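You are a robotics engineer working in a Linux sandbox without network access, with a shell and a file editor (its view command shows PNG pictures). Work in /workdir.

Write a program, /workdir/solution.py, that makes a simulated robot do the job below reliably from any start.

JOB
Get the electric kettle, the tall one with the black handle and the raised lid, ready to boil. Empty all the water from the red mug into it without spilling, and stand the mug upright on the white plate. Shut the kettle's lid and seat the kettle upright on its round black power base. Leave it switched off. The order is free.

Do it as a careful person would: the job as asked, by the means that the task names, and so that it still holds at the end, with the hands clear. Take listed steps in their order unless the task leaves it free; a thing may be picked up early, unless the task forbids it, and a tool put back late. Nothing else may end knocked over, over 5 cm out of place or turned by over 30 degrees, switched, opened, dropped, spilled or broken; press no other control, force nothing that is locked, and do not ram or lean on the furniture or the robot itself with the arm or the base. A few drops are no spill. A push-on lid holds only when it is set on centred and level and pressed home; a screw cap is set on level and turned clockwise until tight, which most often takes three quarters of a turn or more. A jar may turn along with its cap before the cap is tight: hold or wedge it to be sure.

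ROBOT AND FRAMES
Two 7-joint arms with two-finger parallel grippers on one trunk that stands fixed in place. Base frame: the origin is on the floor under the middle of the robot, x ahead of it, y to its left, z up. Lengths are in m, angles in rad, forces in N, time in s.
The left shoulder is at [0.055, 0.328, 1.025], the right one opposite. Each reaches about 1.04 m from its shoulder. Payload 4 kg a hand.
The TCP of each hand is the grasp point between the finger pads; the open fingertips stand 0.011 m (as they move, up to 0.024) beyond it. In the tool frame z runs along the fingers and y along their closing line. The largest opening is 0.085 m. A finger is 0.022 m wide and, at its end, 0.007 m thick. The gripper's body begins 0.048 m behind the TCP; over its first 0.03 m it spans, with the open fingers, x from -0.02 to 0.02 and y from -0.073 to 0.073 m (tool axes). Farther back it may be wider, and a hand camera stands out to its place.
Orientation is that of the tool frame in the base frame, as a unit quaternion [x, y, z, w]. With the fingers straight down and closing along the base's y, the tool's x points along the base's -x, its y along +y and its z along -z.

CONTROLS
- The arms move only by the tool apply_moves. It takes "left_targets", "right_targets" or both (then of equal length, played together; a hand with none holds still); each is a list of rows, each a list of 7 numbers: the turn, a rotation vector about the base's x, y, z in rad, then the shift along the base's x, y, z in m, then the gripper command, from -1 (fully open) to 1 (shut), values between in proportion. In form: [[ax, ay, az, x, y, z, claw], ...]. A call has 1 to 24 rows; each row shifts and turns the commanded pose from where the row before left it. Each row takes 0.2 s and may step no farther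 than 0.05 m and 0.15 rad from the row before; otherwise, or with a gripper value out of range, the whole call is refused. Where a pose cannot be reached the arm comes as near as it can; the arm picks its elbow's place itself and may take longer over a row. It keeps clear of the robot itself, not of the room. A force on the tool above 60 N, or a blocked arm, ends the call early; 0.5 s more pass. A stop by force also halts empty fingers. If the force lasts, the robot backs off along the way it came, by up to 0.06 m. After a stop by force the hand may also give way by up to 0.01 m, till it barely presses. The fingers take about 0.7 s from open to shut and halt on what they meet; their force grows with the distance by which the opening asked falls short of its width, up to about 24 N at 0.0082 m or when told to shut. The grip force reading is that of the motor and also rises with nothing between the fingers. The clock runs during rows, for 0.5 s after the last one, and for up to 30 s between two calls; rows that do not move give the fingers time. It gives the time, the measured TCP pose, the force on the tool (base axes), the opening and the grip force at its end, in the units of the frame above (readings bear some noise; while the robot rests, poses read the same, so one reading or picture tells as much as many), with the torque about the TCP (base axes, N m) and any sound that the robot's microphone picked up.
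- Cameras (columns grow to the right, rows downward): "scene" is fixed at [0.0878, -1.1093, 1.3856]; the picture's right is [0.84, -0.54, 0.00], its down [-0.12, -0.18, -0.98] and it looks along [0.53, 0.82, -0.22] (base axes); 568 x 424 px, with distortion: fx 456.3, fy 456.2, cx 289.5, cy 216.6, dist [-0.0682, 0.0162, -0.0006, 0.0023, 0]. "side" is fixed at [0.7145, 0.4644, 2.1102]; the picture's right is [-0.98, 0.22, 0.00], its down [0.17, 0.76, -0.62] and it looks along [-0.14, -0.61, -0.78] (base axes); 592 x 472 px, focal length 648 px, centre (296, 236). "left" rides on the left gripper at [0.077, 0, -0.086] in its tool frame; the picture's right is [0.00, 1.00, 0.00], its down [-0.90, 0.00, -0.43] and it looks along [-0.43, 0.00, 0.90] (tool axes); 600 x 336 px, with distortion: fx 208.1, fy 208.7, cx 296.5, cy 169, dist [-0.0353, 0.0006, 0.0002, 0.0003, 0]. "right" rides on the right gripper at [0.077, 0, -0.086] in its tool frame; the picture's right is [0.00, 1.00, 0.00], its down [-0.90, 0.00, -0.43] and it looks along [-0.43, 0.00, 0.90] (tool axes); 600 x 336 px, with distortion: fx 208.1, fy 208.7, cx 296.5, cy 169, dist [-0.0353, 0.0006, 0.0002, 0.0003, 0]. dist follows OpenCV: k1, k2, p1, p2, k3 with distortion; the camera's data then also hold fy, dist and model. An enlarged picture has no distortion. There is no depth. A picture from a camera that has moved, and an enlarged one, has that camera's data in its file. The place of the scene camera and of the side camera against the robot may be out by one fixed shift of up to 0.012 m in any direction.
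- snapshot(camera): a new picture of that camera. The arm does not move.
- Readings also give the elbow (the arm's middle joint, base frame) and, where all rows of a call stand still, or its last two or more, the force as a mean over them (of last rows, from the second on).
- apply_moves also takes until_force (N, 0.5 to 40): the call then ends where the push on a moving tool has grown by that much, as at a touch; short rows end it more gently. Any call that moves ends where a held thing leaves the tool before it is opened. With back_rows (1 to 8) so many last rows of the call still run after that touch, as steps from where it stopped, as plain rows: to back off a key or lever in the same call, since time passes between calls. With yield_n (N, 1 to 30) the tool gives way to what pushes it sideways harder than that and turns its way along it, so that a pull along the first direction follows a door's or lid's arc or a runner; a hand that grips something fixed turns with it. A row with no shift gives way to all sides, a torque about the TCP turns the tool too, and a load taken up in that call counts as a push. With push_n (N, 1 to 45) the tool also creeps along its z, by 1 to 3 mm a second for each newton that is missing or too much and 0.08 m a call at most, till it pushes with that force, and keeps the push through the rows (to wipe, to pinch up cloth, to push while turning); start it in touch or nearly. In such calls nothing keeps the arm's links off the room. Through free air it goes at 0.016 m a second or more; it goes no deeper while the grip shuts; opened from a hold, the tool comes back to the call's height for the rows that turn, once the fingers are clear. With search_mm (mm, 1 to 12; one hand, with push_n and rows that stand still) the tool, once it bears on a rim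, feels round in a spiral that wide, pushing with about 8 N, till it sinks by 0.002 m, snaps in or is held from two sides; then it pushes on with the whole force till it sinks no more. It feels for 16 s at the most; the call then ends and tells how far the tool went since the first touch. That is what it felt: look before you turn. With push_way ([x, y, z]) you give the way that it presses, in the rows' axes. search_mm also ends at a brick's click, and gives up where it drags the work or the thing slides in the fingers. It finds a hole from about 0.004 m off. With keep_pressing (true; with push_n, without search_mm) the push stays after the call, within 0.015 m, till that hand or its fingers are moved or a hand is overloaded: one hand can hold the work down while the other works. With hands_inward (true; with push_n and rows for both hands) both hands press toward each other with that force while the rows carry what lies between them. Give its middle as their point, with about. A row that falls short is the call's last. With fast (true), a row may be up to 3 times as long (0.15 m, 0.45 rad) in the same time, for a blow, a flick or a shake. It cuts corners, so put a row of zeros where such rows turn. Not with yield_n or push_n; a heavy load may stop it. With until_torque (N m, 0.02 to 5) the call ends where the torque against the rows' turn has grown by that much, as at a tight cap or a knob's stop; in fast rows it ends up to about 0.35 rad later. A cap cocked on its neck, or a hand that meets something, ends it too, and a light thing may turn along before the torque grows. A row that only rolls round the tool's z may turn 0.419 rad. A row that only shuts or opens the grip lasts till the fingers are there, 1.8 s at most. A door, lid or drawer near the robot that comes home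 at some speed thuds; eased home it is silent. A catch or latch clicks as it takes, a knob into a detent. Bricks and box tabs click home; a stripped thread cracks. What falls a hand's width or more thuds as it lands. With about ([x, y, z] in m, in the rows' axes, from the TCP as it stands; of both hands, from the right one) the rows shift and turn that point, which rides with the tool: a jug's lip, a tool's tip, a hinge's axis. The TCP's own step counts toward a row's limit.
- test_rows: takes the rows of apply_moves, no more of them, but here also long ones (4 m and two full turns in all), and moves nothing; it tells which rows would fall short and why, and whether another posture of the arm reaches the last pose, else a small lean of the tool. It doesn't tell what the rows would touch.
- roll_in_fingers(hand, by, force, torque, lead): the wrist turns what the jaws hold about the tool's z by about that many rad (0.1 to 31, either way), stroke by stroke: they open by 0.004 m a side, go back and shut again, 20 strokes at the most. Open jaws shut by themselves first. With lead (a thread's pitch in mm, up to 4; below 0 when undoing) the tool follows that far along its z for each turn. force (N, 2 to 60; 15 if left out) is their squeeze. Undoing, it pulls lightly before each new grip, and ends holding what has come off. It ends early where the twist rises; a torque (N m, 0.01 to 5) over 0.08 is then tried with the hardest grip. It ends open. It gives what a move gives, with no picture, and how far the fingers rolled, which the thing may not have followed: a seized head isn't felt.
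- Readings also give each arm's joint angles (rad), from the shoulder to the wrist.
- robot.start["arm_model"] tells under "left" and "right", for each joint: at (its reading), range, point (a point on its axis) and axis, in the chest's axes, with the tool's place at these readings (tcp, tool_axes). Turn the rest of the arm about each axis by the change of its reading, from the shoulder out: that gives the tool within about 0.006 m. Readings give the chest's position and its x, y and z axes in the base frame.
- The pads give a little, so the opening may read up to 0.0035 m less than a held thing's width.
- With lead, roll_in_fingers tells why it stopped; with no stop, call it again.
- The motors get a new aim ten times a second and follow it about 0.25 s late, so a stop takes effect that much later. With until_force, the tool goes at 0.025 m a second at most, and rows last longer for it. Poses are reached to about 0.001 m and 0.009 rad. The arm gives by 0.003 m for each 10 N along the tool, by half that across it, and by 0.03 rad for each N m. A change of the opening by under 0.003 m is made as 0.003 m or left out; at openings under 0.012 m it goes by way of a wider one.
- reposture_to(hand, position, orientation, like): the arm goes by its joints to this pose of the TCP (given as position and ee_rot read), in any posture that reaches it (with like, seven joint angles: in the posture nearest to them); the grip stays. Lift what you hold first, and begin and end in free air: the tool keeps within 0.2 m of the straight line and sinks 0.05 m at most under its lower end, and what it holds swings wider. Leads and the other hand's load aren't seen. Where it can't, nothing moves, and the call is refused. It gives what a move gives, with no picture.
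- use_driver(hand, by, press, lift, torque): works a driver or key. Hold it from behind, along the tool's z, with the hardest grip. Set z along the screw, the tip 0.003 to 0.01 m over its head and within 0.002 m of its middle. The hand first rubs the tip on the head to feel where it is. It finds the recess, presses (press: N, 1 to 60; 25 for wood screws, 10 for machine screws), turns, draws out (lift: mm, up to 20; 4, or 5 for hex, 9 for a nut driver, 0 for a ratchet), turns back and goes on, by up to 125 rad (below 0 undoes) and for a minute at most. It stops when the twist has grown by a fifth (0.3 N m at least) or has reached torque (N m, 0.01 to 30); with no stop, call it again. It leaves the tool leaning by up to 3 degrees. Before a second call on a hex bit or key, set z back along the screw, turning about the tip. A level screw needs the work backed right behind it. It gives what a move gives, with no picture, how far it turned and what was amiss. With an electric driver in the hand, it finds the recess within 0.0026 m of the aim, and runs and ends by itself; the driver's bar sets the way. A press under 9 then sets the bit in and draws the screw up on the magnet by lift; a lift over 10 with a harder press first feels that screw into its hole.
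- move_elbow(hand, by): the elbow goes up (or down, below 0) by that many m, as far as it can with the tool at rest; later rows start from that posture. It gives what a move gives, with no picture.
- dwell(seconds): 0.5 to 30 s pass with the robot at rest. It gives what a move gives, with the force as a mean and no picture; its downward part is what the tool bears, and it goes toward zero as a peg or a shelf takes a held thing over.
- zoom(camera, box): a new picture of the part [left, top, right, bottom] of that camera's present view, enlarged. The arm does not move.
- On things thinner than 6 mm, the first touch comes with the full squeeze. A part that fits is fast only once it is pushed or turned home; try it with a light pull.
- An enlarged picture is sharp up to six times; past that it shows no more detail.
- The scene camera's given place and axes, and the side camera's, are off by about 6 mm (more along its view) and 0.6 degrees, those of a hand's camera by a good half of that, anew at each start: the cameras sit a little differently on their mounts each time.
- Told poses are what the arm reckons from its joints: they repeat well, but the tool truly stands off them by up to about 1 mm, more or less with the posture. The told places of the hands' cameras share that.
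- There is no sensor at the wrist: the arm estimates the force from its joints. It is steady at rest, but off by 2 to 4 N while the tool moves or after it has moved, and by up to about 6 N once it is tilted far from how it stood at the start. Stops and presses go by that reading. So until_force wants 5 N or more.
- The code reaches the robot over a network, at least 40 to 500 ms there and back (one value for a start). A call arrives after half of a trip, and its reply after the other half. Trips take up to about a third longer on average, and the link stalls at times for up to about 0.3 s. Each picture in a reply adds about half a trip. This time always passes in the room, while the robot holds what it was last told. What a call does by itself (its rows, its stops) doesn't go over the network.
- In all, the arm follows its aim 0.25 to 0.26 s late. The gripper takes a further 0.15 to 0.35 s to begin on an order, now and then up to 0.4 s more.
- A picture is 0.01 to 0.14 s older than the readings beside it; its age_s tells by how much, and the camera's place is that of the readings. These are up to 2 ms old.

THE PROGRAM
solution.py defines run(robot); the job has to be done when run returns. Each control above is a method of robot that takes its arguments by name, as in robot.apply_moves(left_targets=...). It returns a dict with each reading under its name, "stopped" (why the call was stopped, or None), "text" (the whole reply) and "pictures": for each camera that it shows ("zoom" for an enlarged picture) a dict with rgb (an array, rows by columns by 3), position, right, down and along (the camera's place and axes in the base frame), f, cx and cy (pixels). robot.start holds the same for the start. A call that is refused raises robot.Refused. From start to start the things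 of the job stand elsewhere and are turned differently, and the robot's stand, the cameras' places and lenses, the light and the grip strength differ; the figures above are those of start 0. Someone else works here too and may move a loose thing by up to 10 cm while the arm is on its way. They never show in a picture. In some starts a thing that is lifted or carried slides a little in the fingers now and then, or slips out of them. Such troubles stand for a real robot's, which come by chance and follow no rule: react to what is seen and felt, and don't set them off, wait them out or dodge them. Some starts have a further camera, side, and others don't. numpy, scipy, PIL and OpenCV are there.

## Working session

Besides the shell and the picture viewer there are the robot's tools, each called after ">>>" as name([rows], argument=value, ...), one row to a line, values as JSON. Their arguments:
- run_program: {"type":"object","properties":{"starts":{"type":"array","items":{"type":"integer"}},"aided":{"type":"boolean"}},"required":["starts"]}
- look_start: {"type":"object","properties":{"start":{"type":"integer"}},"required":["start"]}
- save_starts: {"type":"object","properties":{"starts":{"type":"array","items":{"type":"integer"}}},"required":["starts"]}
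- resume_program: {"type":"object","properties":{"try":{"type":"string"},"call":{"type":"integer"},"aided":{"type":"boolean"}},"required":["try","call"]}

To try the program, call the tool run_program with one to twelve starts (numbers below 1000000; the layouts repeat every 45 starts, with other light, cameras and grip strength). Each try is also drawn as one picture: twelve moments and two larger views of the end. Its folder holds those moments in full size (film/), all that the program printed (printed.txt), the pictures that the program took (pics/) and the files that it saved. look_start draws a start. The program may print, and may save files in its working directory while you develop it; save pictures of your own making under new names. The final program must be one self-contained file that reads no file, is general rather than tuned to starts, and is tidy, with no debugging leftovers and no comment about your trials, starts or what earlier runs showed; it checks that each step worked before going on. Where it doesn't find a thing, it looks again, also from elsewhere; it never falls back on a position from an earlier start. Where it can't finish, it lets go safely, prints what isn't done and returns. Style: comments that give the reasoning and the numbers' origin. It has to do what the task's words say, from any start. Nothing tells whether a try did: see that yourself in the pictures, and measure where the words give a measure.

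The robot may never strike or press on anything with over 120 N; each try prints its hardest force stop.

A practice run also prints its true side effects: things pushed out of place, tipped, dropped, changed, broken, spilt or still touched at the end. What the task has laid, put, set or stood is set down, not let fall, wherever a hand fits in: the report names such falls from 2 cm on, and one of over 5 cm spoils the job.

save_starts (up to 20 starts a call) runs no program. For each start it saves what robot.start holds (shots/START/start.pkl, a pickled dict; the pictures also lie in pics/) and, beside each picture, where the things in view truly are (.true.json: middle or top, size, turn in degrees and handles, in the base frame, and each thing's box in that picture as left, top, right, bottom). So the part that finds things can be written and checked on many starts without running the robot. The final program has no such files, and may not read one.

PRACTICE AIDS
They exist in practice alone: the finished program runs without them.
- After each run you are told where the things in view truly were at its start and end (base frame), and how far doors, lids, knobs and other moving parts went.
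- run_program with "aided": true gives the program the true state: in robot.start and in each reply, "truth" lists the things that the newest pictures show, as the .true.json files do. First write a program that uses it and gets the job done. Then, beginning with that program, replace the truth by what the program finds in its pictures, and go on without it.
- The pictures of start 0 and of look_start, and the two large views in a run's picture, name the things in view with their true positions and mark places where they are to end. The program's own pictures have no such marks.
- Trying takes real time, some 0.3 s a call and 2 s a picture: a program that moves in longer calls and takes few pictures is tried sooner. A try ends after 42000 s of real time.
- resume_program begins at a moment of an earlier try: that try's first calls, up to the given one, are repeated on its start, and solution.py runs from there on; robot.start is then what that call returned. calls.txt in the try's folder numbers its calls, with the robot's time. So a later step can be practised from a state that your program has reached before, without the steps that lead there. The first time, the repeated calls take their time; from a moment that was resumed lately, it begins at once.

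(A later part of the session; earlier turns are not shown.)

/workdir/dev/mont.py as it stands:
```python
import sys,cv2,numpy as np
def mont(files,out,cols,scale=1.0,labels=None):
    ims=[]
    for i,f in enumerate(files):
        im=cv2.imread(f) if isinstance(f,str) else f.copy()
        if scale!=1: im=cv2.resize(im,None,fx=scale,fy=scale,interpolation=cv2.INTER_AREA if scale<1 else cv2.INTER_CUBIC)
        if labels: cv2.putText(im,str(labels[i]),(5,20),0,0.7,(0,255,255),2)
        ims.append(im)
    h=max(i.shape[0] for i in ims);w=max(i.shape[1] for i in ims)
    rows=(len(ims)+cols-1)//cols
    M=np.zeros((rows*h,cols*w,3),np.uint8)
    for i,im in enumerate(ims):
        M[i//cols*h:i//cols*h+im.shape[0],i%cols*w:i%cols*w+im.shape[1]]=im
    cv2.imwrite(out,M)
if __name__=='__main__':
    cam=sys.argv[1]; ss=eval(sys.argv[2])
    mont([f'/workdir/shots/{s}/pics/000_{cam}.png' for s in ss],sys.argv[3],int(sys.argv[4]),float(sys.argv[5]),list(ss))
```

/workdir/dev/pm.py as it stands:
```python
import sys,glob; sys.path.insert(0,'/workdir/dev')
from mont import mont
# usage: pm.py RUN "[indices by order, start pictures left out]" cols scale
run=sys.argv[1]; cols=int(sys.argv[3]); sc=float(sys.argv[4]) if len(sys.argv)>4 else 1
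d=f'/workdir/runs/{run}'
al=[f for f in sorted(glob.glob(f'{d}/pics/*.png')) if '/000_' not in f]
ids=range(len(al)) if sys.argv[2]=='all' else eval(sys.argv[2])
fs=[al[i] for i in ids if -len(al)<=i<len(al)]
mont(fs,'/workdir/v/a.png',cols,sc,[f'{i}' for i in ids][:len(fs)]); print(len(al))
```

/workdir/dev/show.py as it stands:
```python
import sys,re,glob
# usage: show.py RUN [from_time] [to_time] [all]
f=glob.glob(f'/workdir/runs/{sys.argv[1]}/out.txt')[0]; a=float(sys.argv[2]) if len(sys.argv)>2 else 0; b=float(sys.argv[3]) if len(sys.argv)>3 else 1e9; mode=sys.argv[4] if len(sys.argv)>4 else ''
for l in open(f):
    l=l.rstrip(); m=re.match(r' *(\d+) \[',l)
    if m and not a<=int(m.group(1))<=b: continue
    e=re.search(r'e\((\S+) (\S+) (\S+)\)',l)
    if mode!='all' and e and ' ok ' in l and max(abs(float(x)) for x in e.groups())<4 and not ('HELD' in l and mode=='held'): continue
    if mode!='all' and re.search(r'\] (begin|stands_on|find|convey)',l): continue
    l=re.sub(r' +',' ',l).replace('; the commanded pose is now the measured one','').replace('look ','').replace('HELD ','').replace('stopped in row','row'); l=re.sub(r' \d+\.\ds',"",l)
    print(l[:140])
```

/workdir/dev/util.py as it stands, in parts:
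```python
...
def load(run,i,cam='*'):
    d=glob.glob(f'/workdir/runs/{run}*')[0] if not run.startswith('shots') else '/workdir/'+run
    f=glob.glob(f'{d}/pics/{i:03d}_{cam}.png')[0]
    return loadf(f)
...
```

View /workdir/v/a.png

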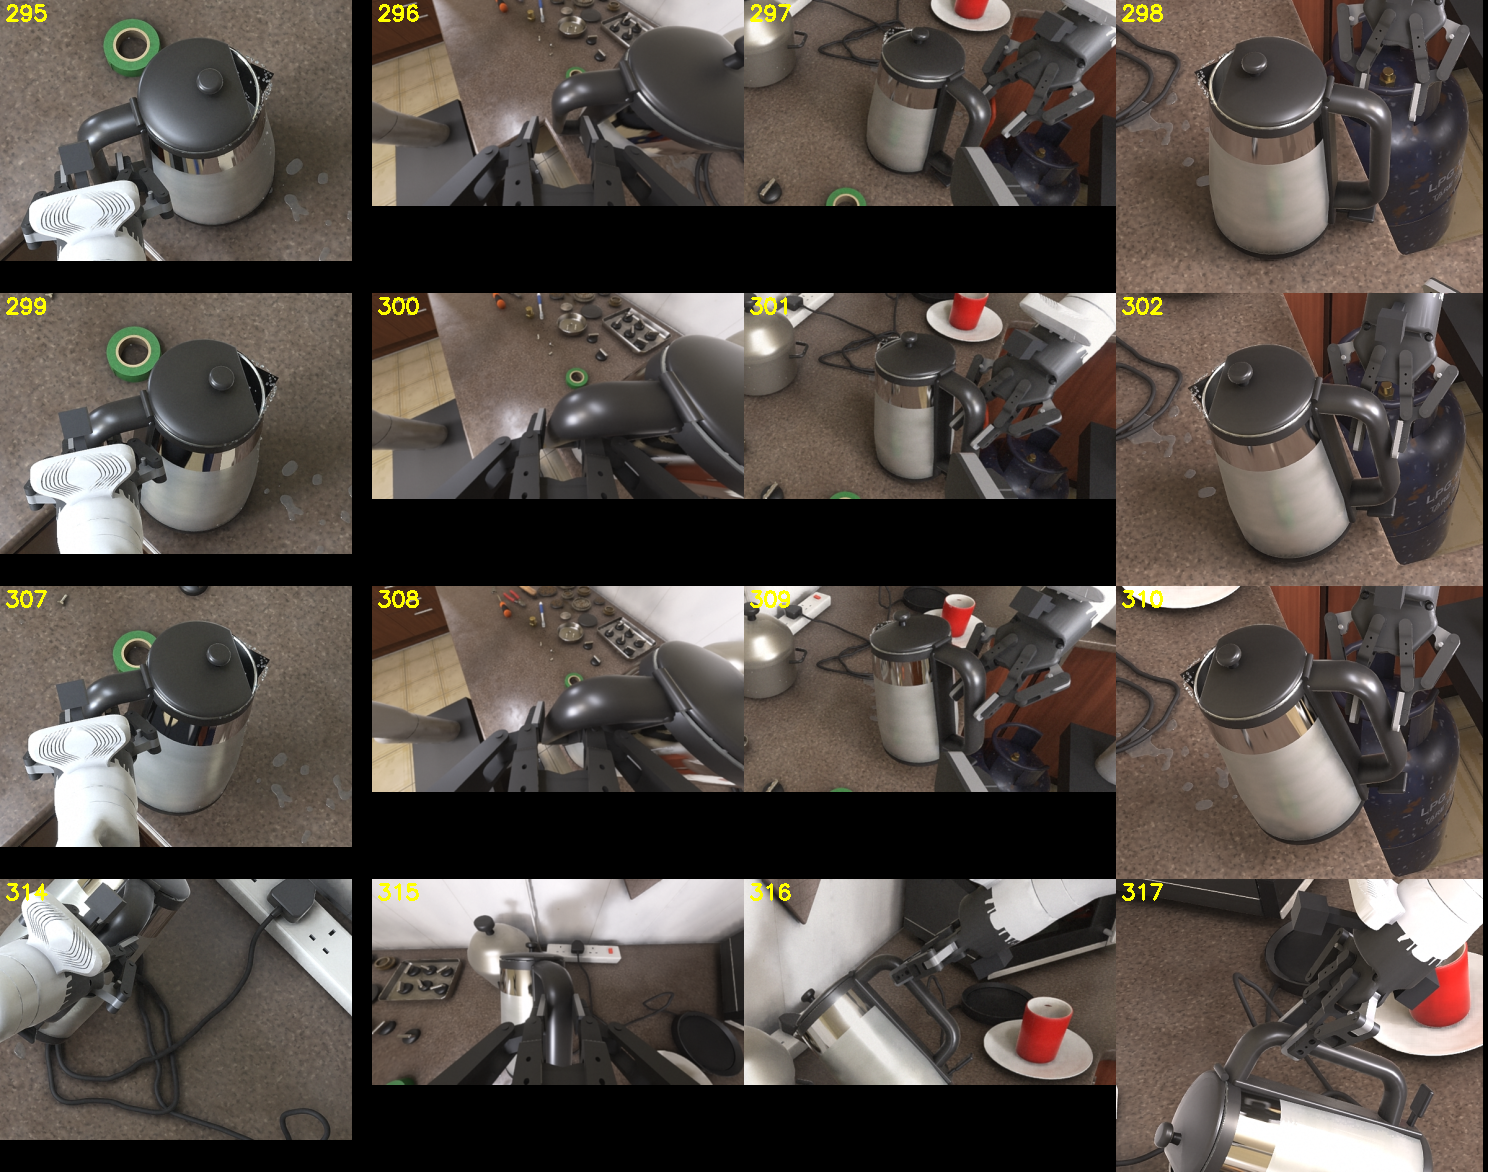

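```bash
cd /workdir && for s in 0 1 2 4 5 7 10 13 20 27 30 36; do echo "== $s: $(grep -m1 'end pose: tilt 112' runs/022_start$s/out.txt | cut -c1-100) | $(grep -m1 'kettle ok' runs/022_start$s/out.txt | grep -o 'y[-0-9]*/[-0-9]*')"; done; python dev/show.py 022_start2 105 185 all | cut -c1-150; python dev/pm.py 022_start2 "range(88,108)" 5 0.52
```

```text
== 0:   310 [244/179]    end pose: tilt 112 yaw -29 [ 0.055 -0.065  0.307] q [-0.5  0.7 -0.6  1.1 -0.9  0. | y-170/-170
== 1:   202 [153/115]    end pose: tilt 112 yaw -14 [ 0.049 -0.07   0.322] q [-0.1  0.6 -0.1  1.1 -1.1  1. | y-167/-167
== 2:   143 [119/95]    end pose: tilt 112 yaw -14 [ 0.049 -0.07   0.322] q [ 0.1  0.6  0.3  1.2 -1.4  1.5 | y152/153
== 4:   123 [139/102]    end pose: tilt 112 yaw -59 [ 0.015 -0.084  0.307] q [ 1.6 -0.3  1.3  2.  -0.8  0. | y24/23
== 5:   173 [155/118]    end pose: tilt 112 yaw -60 [ 0.043 -0.074  0.322] q [ 0.1  0.2 -0.3  1.8 -2.2  0. | y81/80
== 7:   184 [153/116]    end pose: tilt 112 yaw -90 [-0.    -0.085  0.307] q [-1.4 -0.6 -1.1  2.1 -1.7  0. | y73/73
== 10:   146 [143/106]    end pose: tilt 112 yaw -106 [ 0.007 -0.085  0.307] q [-1.3 -0.6 -1.5  1.8 -2.6 -0 | y14/14
== 13:   269 [194/140]    end pose: tilt 112 yaw -14 [ 0.049 -0.07   0.322] q [-0.1  0.6  0.1  1.3 -1.4  1. | y-94/-94
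== 20:    97 [121/97]    end pose: tilt 112 yaw 120 [-0.043  0.074  0.307] q [ 1.   0.2 -0.2  1.8  1.5  0.6 | y-7/-7
== 27:   180 [157/120]    end pose: tilt 112 yaw -29 [ 0.055 -0.065  0.342] q [-0.1  0.5 -0.2  1.1 -0.9  1. | y172/172
== 30:   144 [152/111]    end pose: tilt 112 yaw 150 [-0.074  0.043  0.307] q [ 0.6  0.2  0.1  1.7 -1.6  0. | y-10/-10
== 36:   151 [132/94]    end pose: tilt 112 yaw 135 [-0.06   0.061  0.307] q [ 1.2  0.3  0.6  1.7 -1.7  0.2 | y-120/-120
 110 [83/65] lift right F [1. 2. 4.] gap 0.0133
 112 [88/69] mug ok a0.75/315 e(-0 -0 0) y-20/-20 t7/7 gap0.0125 F[ 1. 2. -4.] #16
 117 [93/73] mug ok a0.75/309 e(0 -0 -0) y-19/-19 t1/1 gap0.0125 F[ 1. 2. -3.] #17
 117 [93/73] convey right kettle F [ 1. 2. -3.] gap 0.0125
 126 [99/77] mug ok a0.78/416 e(1 -1 -1) y-19/-19 t1/0 gap0.0120 F[ 0. 2. -4.] #18
 126 [103/81] kettle ok a0.76/1384 e(1 -1 -0) y152/153 t0/0 #19
 136 [108/85] mug ok a0.75/464 e(0 -0 -1) y-15/-15 t0/0 gap0.0120 F[ 1. 2. -3.] #20
 136 [111/88] kettle ok a0.77/1191 e(1 -1 -0) y152/153 t0/0 #21
 143 [116/92] mug ok a0.76/456 e(1 -1 -1) y-15/-15 t0/0 gap0.0120 F[ 2. 2. -4.] #22
 143 [119/95] kettle ok a0.76/1100 e(1 -1 -0) y152/153 t0/0 #23
 143 [119/95] end pose: tilt 112 yaw -14 [ 0.049 -0.07 0.322] q [ 0.1 0.6 0.3 1.2 -1.4 1.5 1.7]
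 158 [124/98] mug ok a0.73/311 e(1 -1 -0) y-1/-1 t55/55 gap0.0120 F[ 0. 1. -3.] #24
 167 [130/102] mug ok a0.69/270 e(1 -2 0) y62/62 t112/112 gap0.0120 F[ 2. -1. -2.] #25
 172 [135/106] mug ok a0.70/278 e(0 -1 0) y59/59 t112/112 gap0.0120 F[ 1. -1. -3.] #26
 183 [137/106] place_mug
 183 [137/106] convey right plate F [ 1. 2. -2.] gap 0.0117
 185 [143/110] mug ok a0.77/474 e(1 -0 -1) y-14/-14 t5/4 gap0.0117 F[ 1. 2. -2.] #27
 185 [146/113] plate ok a0.98/195 e(-1 -0 0) t0/0 #28
Not done: seat kettle (the kettle is not seen in the hand).
422
```

View /workdir/v/a.png

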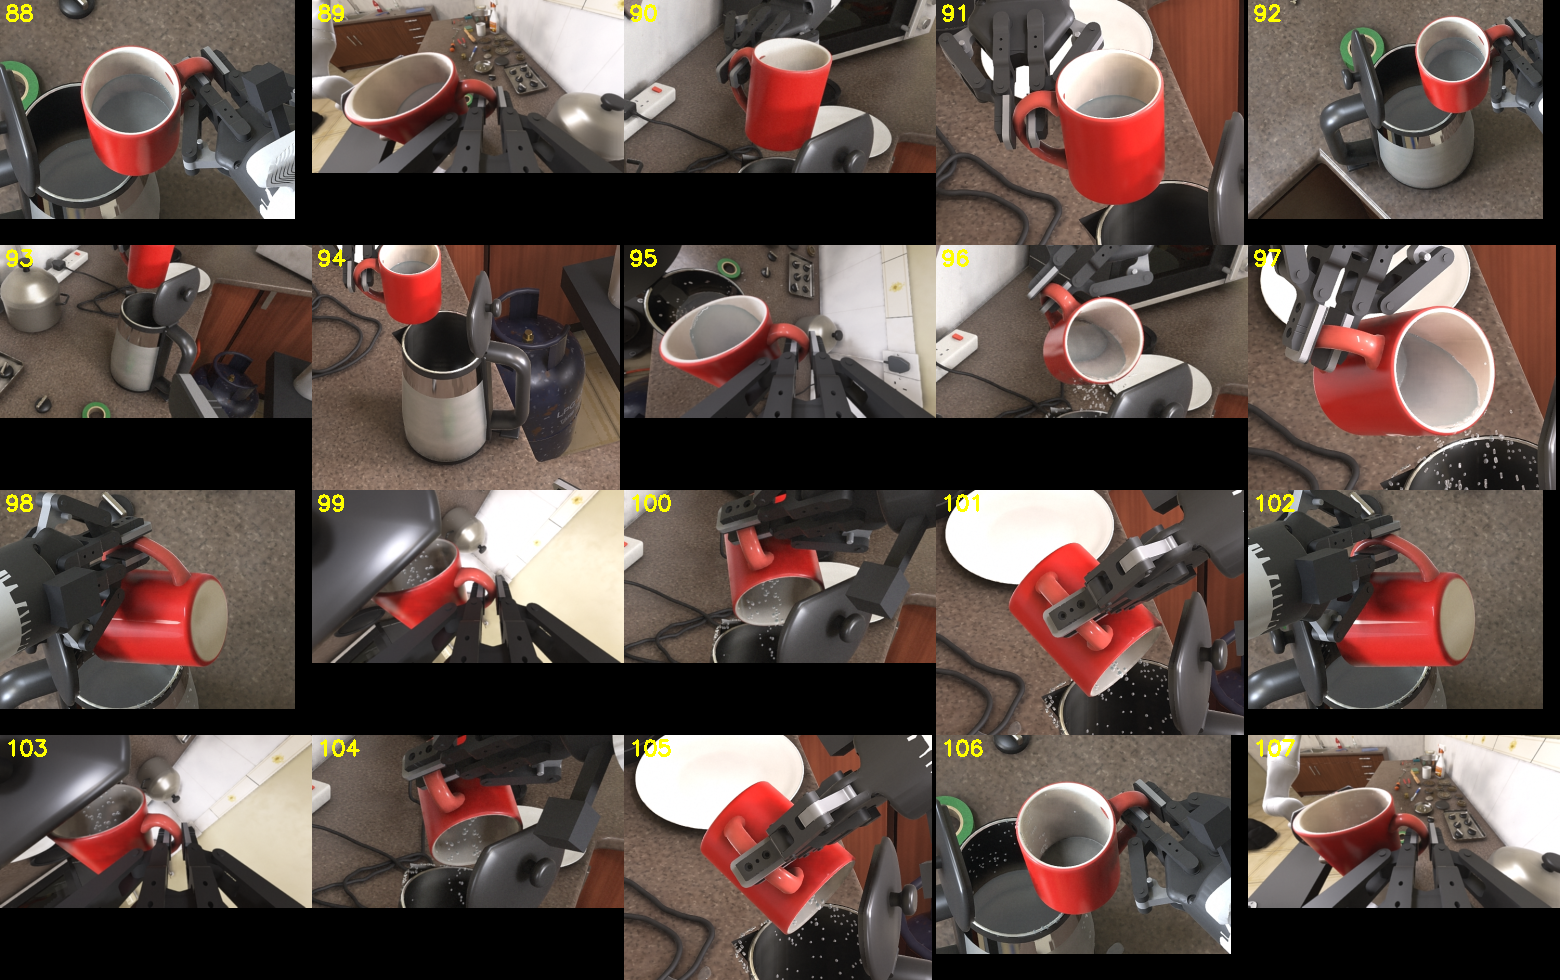

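```bash
cd /workdir && cat > v/pourpics.py <<'E'
import pickle,glob,sys,numpy as np
sys.path.insert(0,'/workdir/dev')
from mont import mont
fs=[];lab=[]
for s in [int(a) for a in sys.argv[2:]]:
    d=f'/workdir/runs/{sys.argv[1]}_start{s}'
    LOG,V=pickle.load(open(d+'/log.pkl','rb'))
    al=[f for f in sorted(glob.glob(f'{d}/pics/*.png')) if '/000_' not in f]
    for e in LOG:
        if e['thing']=='mug' and e['after']['things']['mug'] is not None and 40<np.degrees(np.arccos(np.clip(e['after']['things']['mug'][2,2],-1,1)))<70:
            for k in range(e['first'],e['last']+1):
                if V[k][0]!='right': fs.append(al[k-1]); lab.append(f'{s} {V[k][0]}')
            break
mont(fs,'/workdir/v/a.png',5,0.53,lab)
E
python v/pourpics.py 022 0 1 2 4 7 10 13 20 27 30
```

```text
(no output)
```

View /workdir/v/a.png

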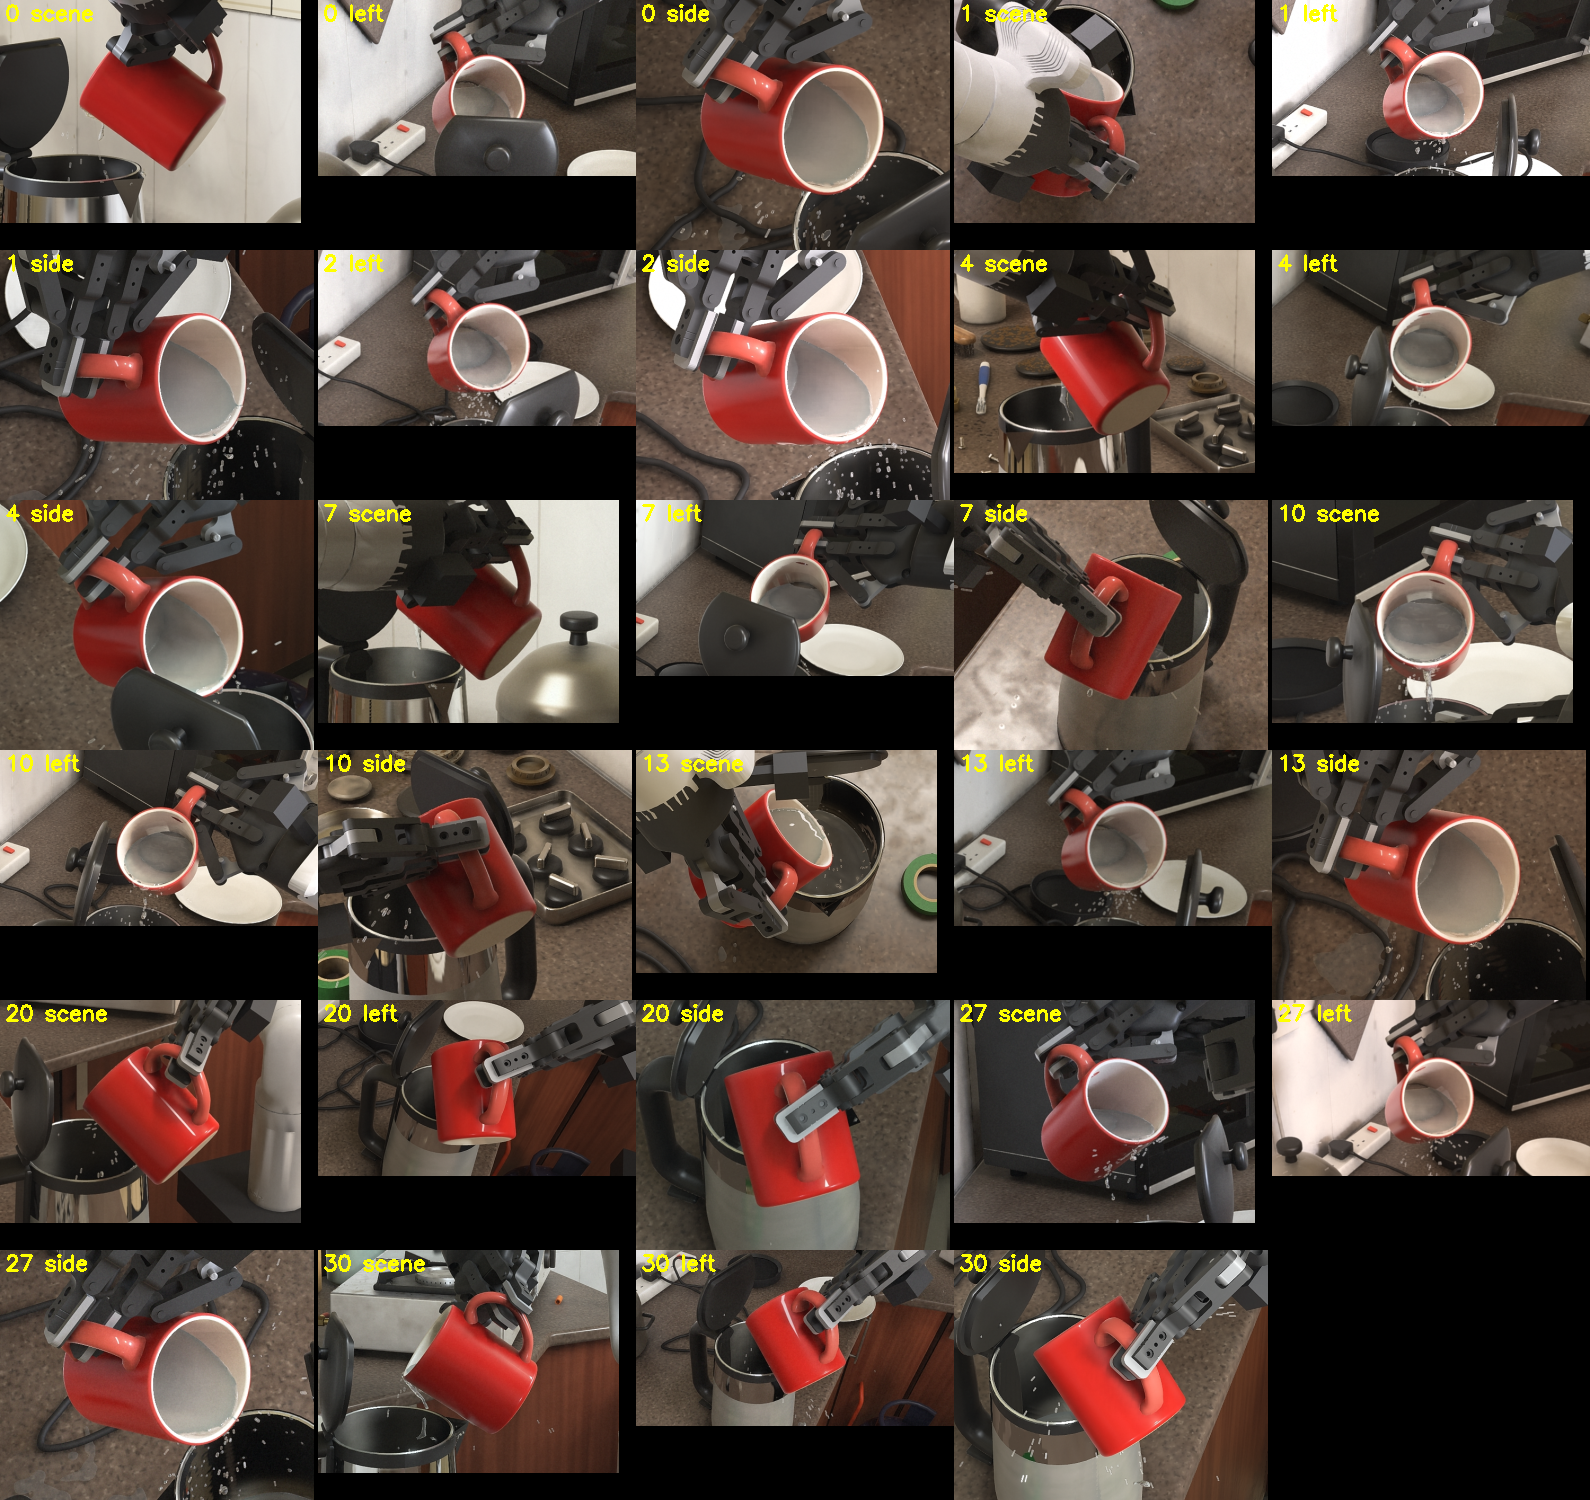

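```bash
cd /workdir && grep -v -E 'zoom|snapshot' runs/022_start2/calls.txt | sed -n 1,62p | cut -c1-150
```

```text
1 2.7 s apply_moves
2 5.4 s apply_moves
3 5.9 s test_rows
4 11.2 s apply_moves
5 11.7 s test_rows
6 17.7 s apply_moves
17 25.9 s test_rows
18 28.6 s apply_moves
24 33.1 s test_rows
25 35.9 s apply_moves
60 80.5 s test_rows
61 84.2 s apply_moves
62 84.6 s test_rows
63 86.8 s apply_moves
72 96.3 s apply_moves
77 102.5 s apply_moves
82 108.8 s apply_moves
83 110.3 s apply_moves
84 112.4 s apply_moves
89 117.2 s apply_moves
94 121.2 s test_rows
95 125.7 s apply_moves
104 135.7 s apply_moves
112 143.2 s apply_moves
120 153.2 s apply_moves
121 157.5 s apply_moves
125 163.5 s apply_moves
126 167.0 s apply_moves
131 172.0 s apply_moves
136 177.3 s dwell
137 183.0 s apply_moves
138 183.7 s test_rows
139 185.2 s apply_moves
147 195.8 s apply_moves
155 205.4 s apply_moves
156 209.5 s apply_moves
164 220.1 s apply_moves
165 225.6 s apply_moves
166 231.3 s apply_moves
167 233.9 s apply_moves
168 235.4 s apply_moves
173 240.8 s apply_moves
174 241.3 s test_rows
175 243.8 s apply_moves
176 247.4 s apply_moves
198 269.4 s test_rows
199 271.1 s apply_moves
200 271.5 s test_rows
201 272.7 s apply_moves
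210 282.4 s apply_moves
215 288.4 s apply_moves
220 294.6 s apply_moves
221 296.1 s apply_moves
222 298.3 s apply_moves
227 303.2 s apply_moves
232 306.8 s test_rows
233 308.6 s apply_moves
240 313.6 s test_rows
241 315.6 s apply_moves
248 323.6 s apply_moves
256 332.1 s apply_moves
264 339.1 s apply_moves
```

```bash
cd /workdir && for s in 10 30; do echo "=== $s"; python dev/show.py 022_start$s 0 9999 held | grep -v 'test left' | awk '/seat_kettle/{f=1} f' | head -32 | cut -c1-130; done
```

```text
=== 10
 269 [269/195] seat_kettle
 269 [277/203] on seat [-0.187 0.495 -0.014] tilt 0.3 False
 269 [292/218] swivel kettle
 269 [292/218] plan left cost 3.5 az -80 pitch 50
 308 [317/233] release left F [ 5. 2. -0.] gap 0.026
 319 [330/241] plan right cost 0.0 az -11 pitch 40
 350 [355/257] lift right F [-1. -3. -1.] gap 0.026
 353 [360/261] kettle ok a0.67/988 e(0 -1 -0) y83/83 t10/10 gap0.0316 F[ -1. -1. -15.] #70
 358 [365/265] kettle ok a0.68/1037 e(1 -0 0) y82/82 t20/20 gap0.0376 F[ -0. -2. -18.] #71
 361 [370/269] kettle ok a0.69/1049 e(1 -0 -0) y82/82 t20/20 gap0.0376 F[ 0. -1. -17.] #72
 364 [376/273] kettle ok a0.70/1036 e(0 -1 -1) y82/82 t20/20 gap0.0376 F[ 1. -2. -17.] #73
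 372 [384/280] kettle ok a0.69/940 e(0 -1 -0) y67/67 t21/21 gap0.0384 F[ -1. -2. -17.] #75
 380 [388/283] > appl stops so far: 1
 380 [388/283] > appl row 23 (right hand): the arm was blocked
 380 [388/283] RETRY row 23 (right hand): the arm was blocked [ -1. -0. -12.] 0.0381
 380 [388/283] seat_kettle
 382 [390/283] > appl stops so far: 2
 382 [390/283] > appl row 5 (right hand): the arm was blocked
 382 [390/283] RETRY row 5 (right hand): the arm was blocked [ -0. 0. -11.] 0.0381
 382 [390/283] seat_kettle
 382 [390/283] put_back right F [ -0. 0. -11.] gap 0.0381
 388 [391/283] > appl stops so far: 2
 393 [392/283] > appl stops so far: 2
 395 [393/283] > appl stops so far: 2
 395 [393/283] release right F [ -1. -0. -12.] gap 0.0257
 397 [394/283] > appl stops so far: 2
 397 [411/300] identify kettle NOT SEEN a0.19/917 e(-176 19 -29) y3/161 t0/25 #78
 397 [411/300] kettle NOT SEEN a0.19/917 e(0 -60 39) y84/161 t22/25 #79
 410 [413/300] > appl stops so far: 2
 412 [414/300] > appl stops so far: 2
 412 [414/300] RETRY no way found to carry it on [-0. -2. -1.] 0.0464
 412 [414/300] seat_kettle
=== 30
 301 [313/223] seat_kettle
 301 [321/231] on seat [-0.239 0.5 -0.014] tilt 0.1 False
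 301 [337/247] plan right cost 0.1 az 4 pitch 40
 331 [361/263] lift right F [-0. 4. 1.] gap 0.026
 333 [366/267] kettle ok a0.71/1347 e(-1 0 1) y-87/-87 t8/8 gap0.0300 F[ 2. 1. -16.] #71
 338 [371/271] kettle ok a0.71/1345 e(-1 1 1) y-87/-87 t9/9 gap0.0305 F[ 1. 1. -16.] #72
 341 [377/275] kettle ok a0.72/1338 e(-1 0 1) y-87/-87 t9/9 gap0.0305 F[ 1. 0. -16.] #73
 349 [386/283] kettle ok a0.78/1308 e(-2 1 1) y-108/-108 t9/9 gap0.0308 F[ 0. 1. -15.] #75
 356 [389/285] > appl stops so far: 1
 356 [389/285] > appl row 19 (right hand): the arm was blocked
 356 [389/285] RETRY row 19 (right hand): the arm was blocked [-2. -0. -8.] 0.0283
 356 [389/285] seat_kettle
 358 [391/285] > appl stops so far: 2
 358 [391/285] > appl row 5 (right hand): the arm was blocked
 358 [391/285] RETRY row 5 (right hand): the arm was blocked [-1. -0. -9.] 0.028
 358 [391/285] seat_kettle
 361 [393/285] > appl stops so far: 3
 361 [393/285] > appl row 5 (right hand): the arm was blocked
 361 [393/285] RETRY row 5 (right hand): the arm was blocked [ -1. 1. -10.] 0.0277
 361 [393/285] seat_kettle
 361 [393/285] put_back right F [ -1. 1. -10.] gap 0.0277
 366 [394/285] > appl stops so far: 3
 370 [395/285] > appl stops so far: 3
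 374 [396/285] > appl stops so far: 3
 377 [397/285] > appl stops so far: 3
 377 [397/285] release right F [ 2. -2. -6.] gap 0.0255
 379 [398/285] > appl stops so far: 3
 379 [413/300] identify kettle ok a0.43/1425 e(-6 -3 -2) y145/147 t0/5 #78
 379 [413/300] kettle ok a0.43/1425 e(-6 -3 -2) y145/147 t0/5 #79
 391 [415/300] > appl stops so far: 3
 394 [416/300] > appl stops so far: 3
 394 [416/300] RETRY no way found to carry it on [1. 2. 0.] 0.0459
```

```bash
cd /workdir && ls runs/022_start30/film runs/022_start10/film; cat runs/022_start30/printed.txt | head -20; grep -n -A3 -B12 'blocked' runs/022_start30/out.txt | head -40 | cut -c1-170; python - <<'E'
import pickle,numpy as np
np.set_printoptions(precision=3,suppress=True,linewidth=200)
for s,ids in ((30,(73,75,76,77,78)),(10,(73,75,76,77,78))):
    LOG,V=pickle.load(open(f'/workdir/runs/022_start{s}/log.pkl','rb'))
    for i in ids:
        a=LOG[i]['after']['arms']['right']; print(s,i,LOG[i]['thing'],LOG[i]['first'],LOG[i]['last'],a[0][:3,3],a[0][:3,2],a[1])
    print({k:v[:3,3] for k,v in LOG[75]['after']['things'].items()})
E
```

```text
runs/022_start10/film:
00_0s.png
01_21s.png
02_45s.png
03_83s.png
04_114s.png
05_152s.png
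06_183s.png
07_237s.png
08_282s.png
09_353s.png
10_398s.png
11_483s.png

runs/022_start30/film:
00_0s.png
01_29s.png
02_62s.png
03_92s.png
04_118s.png
05_150s.png
06_191s.png
07_236s.png
08_297s.png
09_381s.png
10_477s.png
11_558s.png
100-  314 [349/255]    look kettle ok a0.71/1432 e(-1 0 0) y-90/-90 t0/0  0.8s #68
101-  319 [354/259]    look kettle ok a0.73/1511 e(-1 0 1) y-90/-90 t0/0  3.1s #69
102-  325 [359/263]    look kettle ok a0.72/1397 e(-1 0 0) y-90/-90 t0/0  0.8s #70
103-  331 [361/263] lift right F [-0.  4.  1.] gap 0.026
104-  333 [366/267]    look kettle ok a0.71/1347 e(-1 0 1) y-87/-87 t8/8  HELD gap0.0300 F[  2.   1. -16.] 0.9s #71
105-  338 [371/271]    look kettle ok a0.71/1345 e(-1 1 1) y-87/-87 t9/9  HELD gap0.0305 F[  1.   1. -16.] 0.7s #72
106-  338 [371/271] convey right  power base F [  1.   1. -16.] gap 0.0305
107-  341 [377/275]    look kettle ok a0.72/1338 e(-1 0 1) y-87/-87 t9/9  HELD gap0.0305 F[  1.   0. -16.] 0.8s #73
108-  341 [381/279]    look power base ok a0.73/731 e(-3 1 -0) t0/1  0.4s #74
109-  349 [386/283]    look kettle ok a0.78/1308 e(-2 1 1) y-108/-108 t9/9  HELD gap0.0308 F[  0.   1. -15.] 0.9s #75
110-  349 [388/285]    look power base ok a0.62/389 e(-2 2 0) t0/1  0.2s #76
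111-  356 [389/285]     > appl stops so far: 1
112:  356 [389/285]     > appl stopped in row 19 (right hand): the arm was blocked; the commanded pose is now the measured one
113:  356 [389/285] RETRY stopped in row 19 (right hand): the arm was blocked; the commanded pose is now the measured one [-2. -0. -8.] 0.0283
114-  356 [389/285] seat_kettle
115-  356 [389/285] convey right  power base F [-2. -0. -8.] gap 0.0283
116-  358 [391/285]     > appl stops so far: 2
117:  358 [391/285]     > appl stopped in row 5 (right hand): the arm was blocked; the commanded pose is now the measured one
118:  358 [391/285] RETRY stopped in row 5 (right hand): the arm was blocked; the commanded pose is now the measured one [-1. -0. -9.] 0.028
119-  358 [391/285] seat_kettle
120-  358 [391/285] convey right  power base F [-1. -0. -9.] gap 0.028
121-  361 [393/285]     > appl stops so far: 3
122:  361 [393/285]     > appl stopped in row 5 (right hand): the arm was blocked; the commanded pose is now the measured one
123:  361 [393/285] RETRY stopped in row 5 (right hand): the arm was blocked; the commanded pose is now the measured one [ -1.   1. -10.] 0.0277
124-  361 [393/285] seat_kettle
125-  361 [393/285] convey right  power base F [ -1.   1. -10.] gap 0.0277
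126-  361 [393/285] put_back right F [ -1.   1. -10.] gap 0.0277
--
160-  422 [460/335]     > appl stops so far: 3
161-  422 [464/339]    look kettle ok a0.72/1282 e(-2 1 1) y143/143 t5/5  HELD gap0.0288 F[  0.   2. -14.] 0.8s #90
162-  427 [465/339]     > appl stops so far: 3
163-  427 [469/343]    look kettle ok a0.75/1265 e(-1 1 1) y142/142 t8/8  HELD gap0.0305 F[  0.   1. -16.] 0.9s #91
164-  427 [469/343] convey right  power base F [  0.   1. -16.] gap 0.0305
165-  430 [471/343]     > appl stops so far: 3
166-  430 [475/347]    look kettle ok a0.75/1241 e(-1 1 0) y142/142 t8/8  HELD gap0.0305 F[  0.   2. -16.] 0.6s #92
167-  430 [477/349]    look power base ok a0.73/324 e(-3 -0 -1) t1/1  0.2s #93
168-  436 [478/349]     > appl stops so far: 3
169-  436 [482/353]    look kettle ok a0.79/1160 e(-2 1 1) y131/131 t9/9  HELD gap0.0308 F[  0.   2. -16.] 0.6s #94
170-  436 [483/354]    look power base ok a0.59/125 e(-3 2 -1) t1/1  0.1s #95
171-  442 [484/354]     > appl stops so far: 4
30 73 kettle 272 275 [ 0.641 -0.054  1.144] [ 0.764  0.049 -0.644] [ 0.658  0.311  0.019  1.524  0.738  0.665 -1.012]
30 75 kettle 280 283 [ 0.733 -0.29   1.144] [ 0.729 -0.228 -0.645] [ 0.339  0.375  0.143  1.429  0.599  0.644 -0.878]
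30 76 power base 284 285 [ 0.733 -0.29   1.144] [ 0.729 -0.228 -0.645] [ 0.339  0.375  0.143  1.429  0.599  0.644 -0.878]
30 77 None 290 296 [ 0.636 -0.04   1.082] [ 0.794  0.084 -0.603] [ 0.864  0.358  0.264  1.719  0.97   0.415 -1.356]
30 78 kettle 297 300 [ 0.636 -0.04   1.082] [ 0.794  0.084 -0.603] [ 0.864  0.358  0.264  1.719  0.97   0.415 -1.356]
{'mug': array([ 0.635, -0.405,  0.926]), 'kettle': array([ 0.754, -0.204,  0.974]), 'plate': array([ 0.636, -0.404,  0.92 ]), 'power base': array([ 0.882, -0.44 ,  0.92 ])}
10 73 kettle 270 273 [0.622 0.091 1.174] [ 0.747 -0.145 -0.649] [ 1.019  0.658  0.162  0.857  0.689  1.253 -1.196]
10 75 kettle 277 280 [ 0.727 -0.198  1.175] [ 0.68  -0.352 -0.643] [ 0.627  0.503  0.262  1.138  0.635  1.012 -1.11 ]
10 76 power base 281 283 [ 0.727 -0.198  1.175] [ 0.68  -0.352 -0.643] [ 0.627  0.503  0.262  1.138  0.635  1.012 -1.11 ]
10 77 None 288 293 [0.618 0.092 1.174] [ 0.775 -0.131 -0.618] [ 1.018  0.625  0.112  0.948  0.78   1.203 -1.292]
10 78 kettle 294 300 [0.618 0.092 1.174] [ 0.775 -0.131 -0.618] [ 1.018  0.625  0.112  0.948  0.78   1.203 -1.292]
{'mug': array([ 0.558, -0.498,  0.926]), 'kettle': array([ 0.696, -0.243,  0.988]), 'plate': array([ 0.552, -0.497,  0.92 ]), 'power base': array([ 0.788, -0.521,  0.921])}
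```

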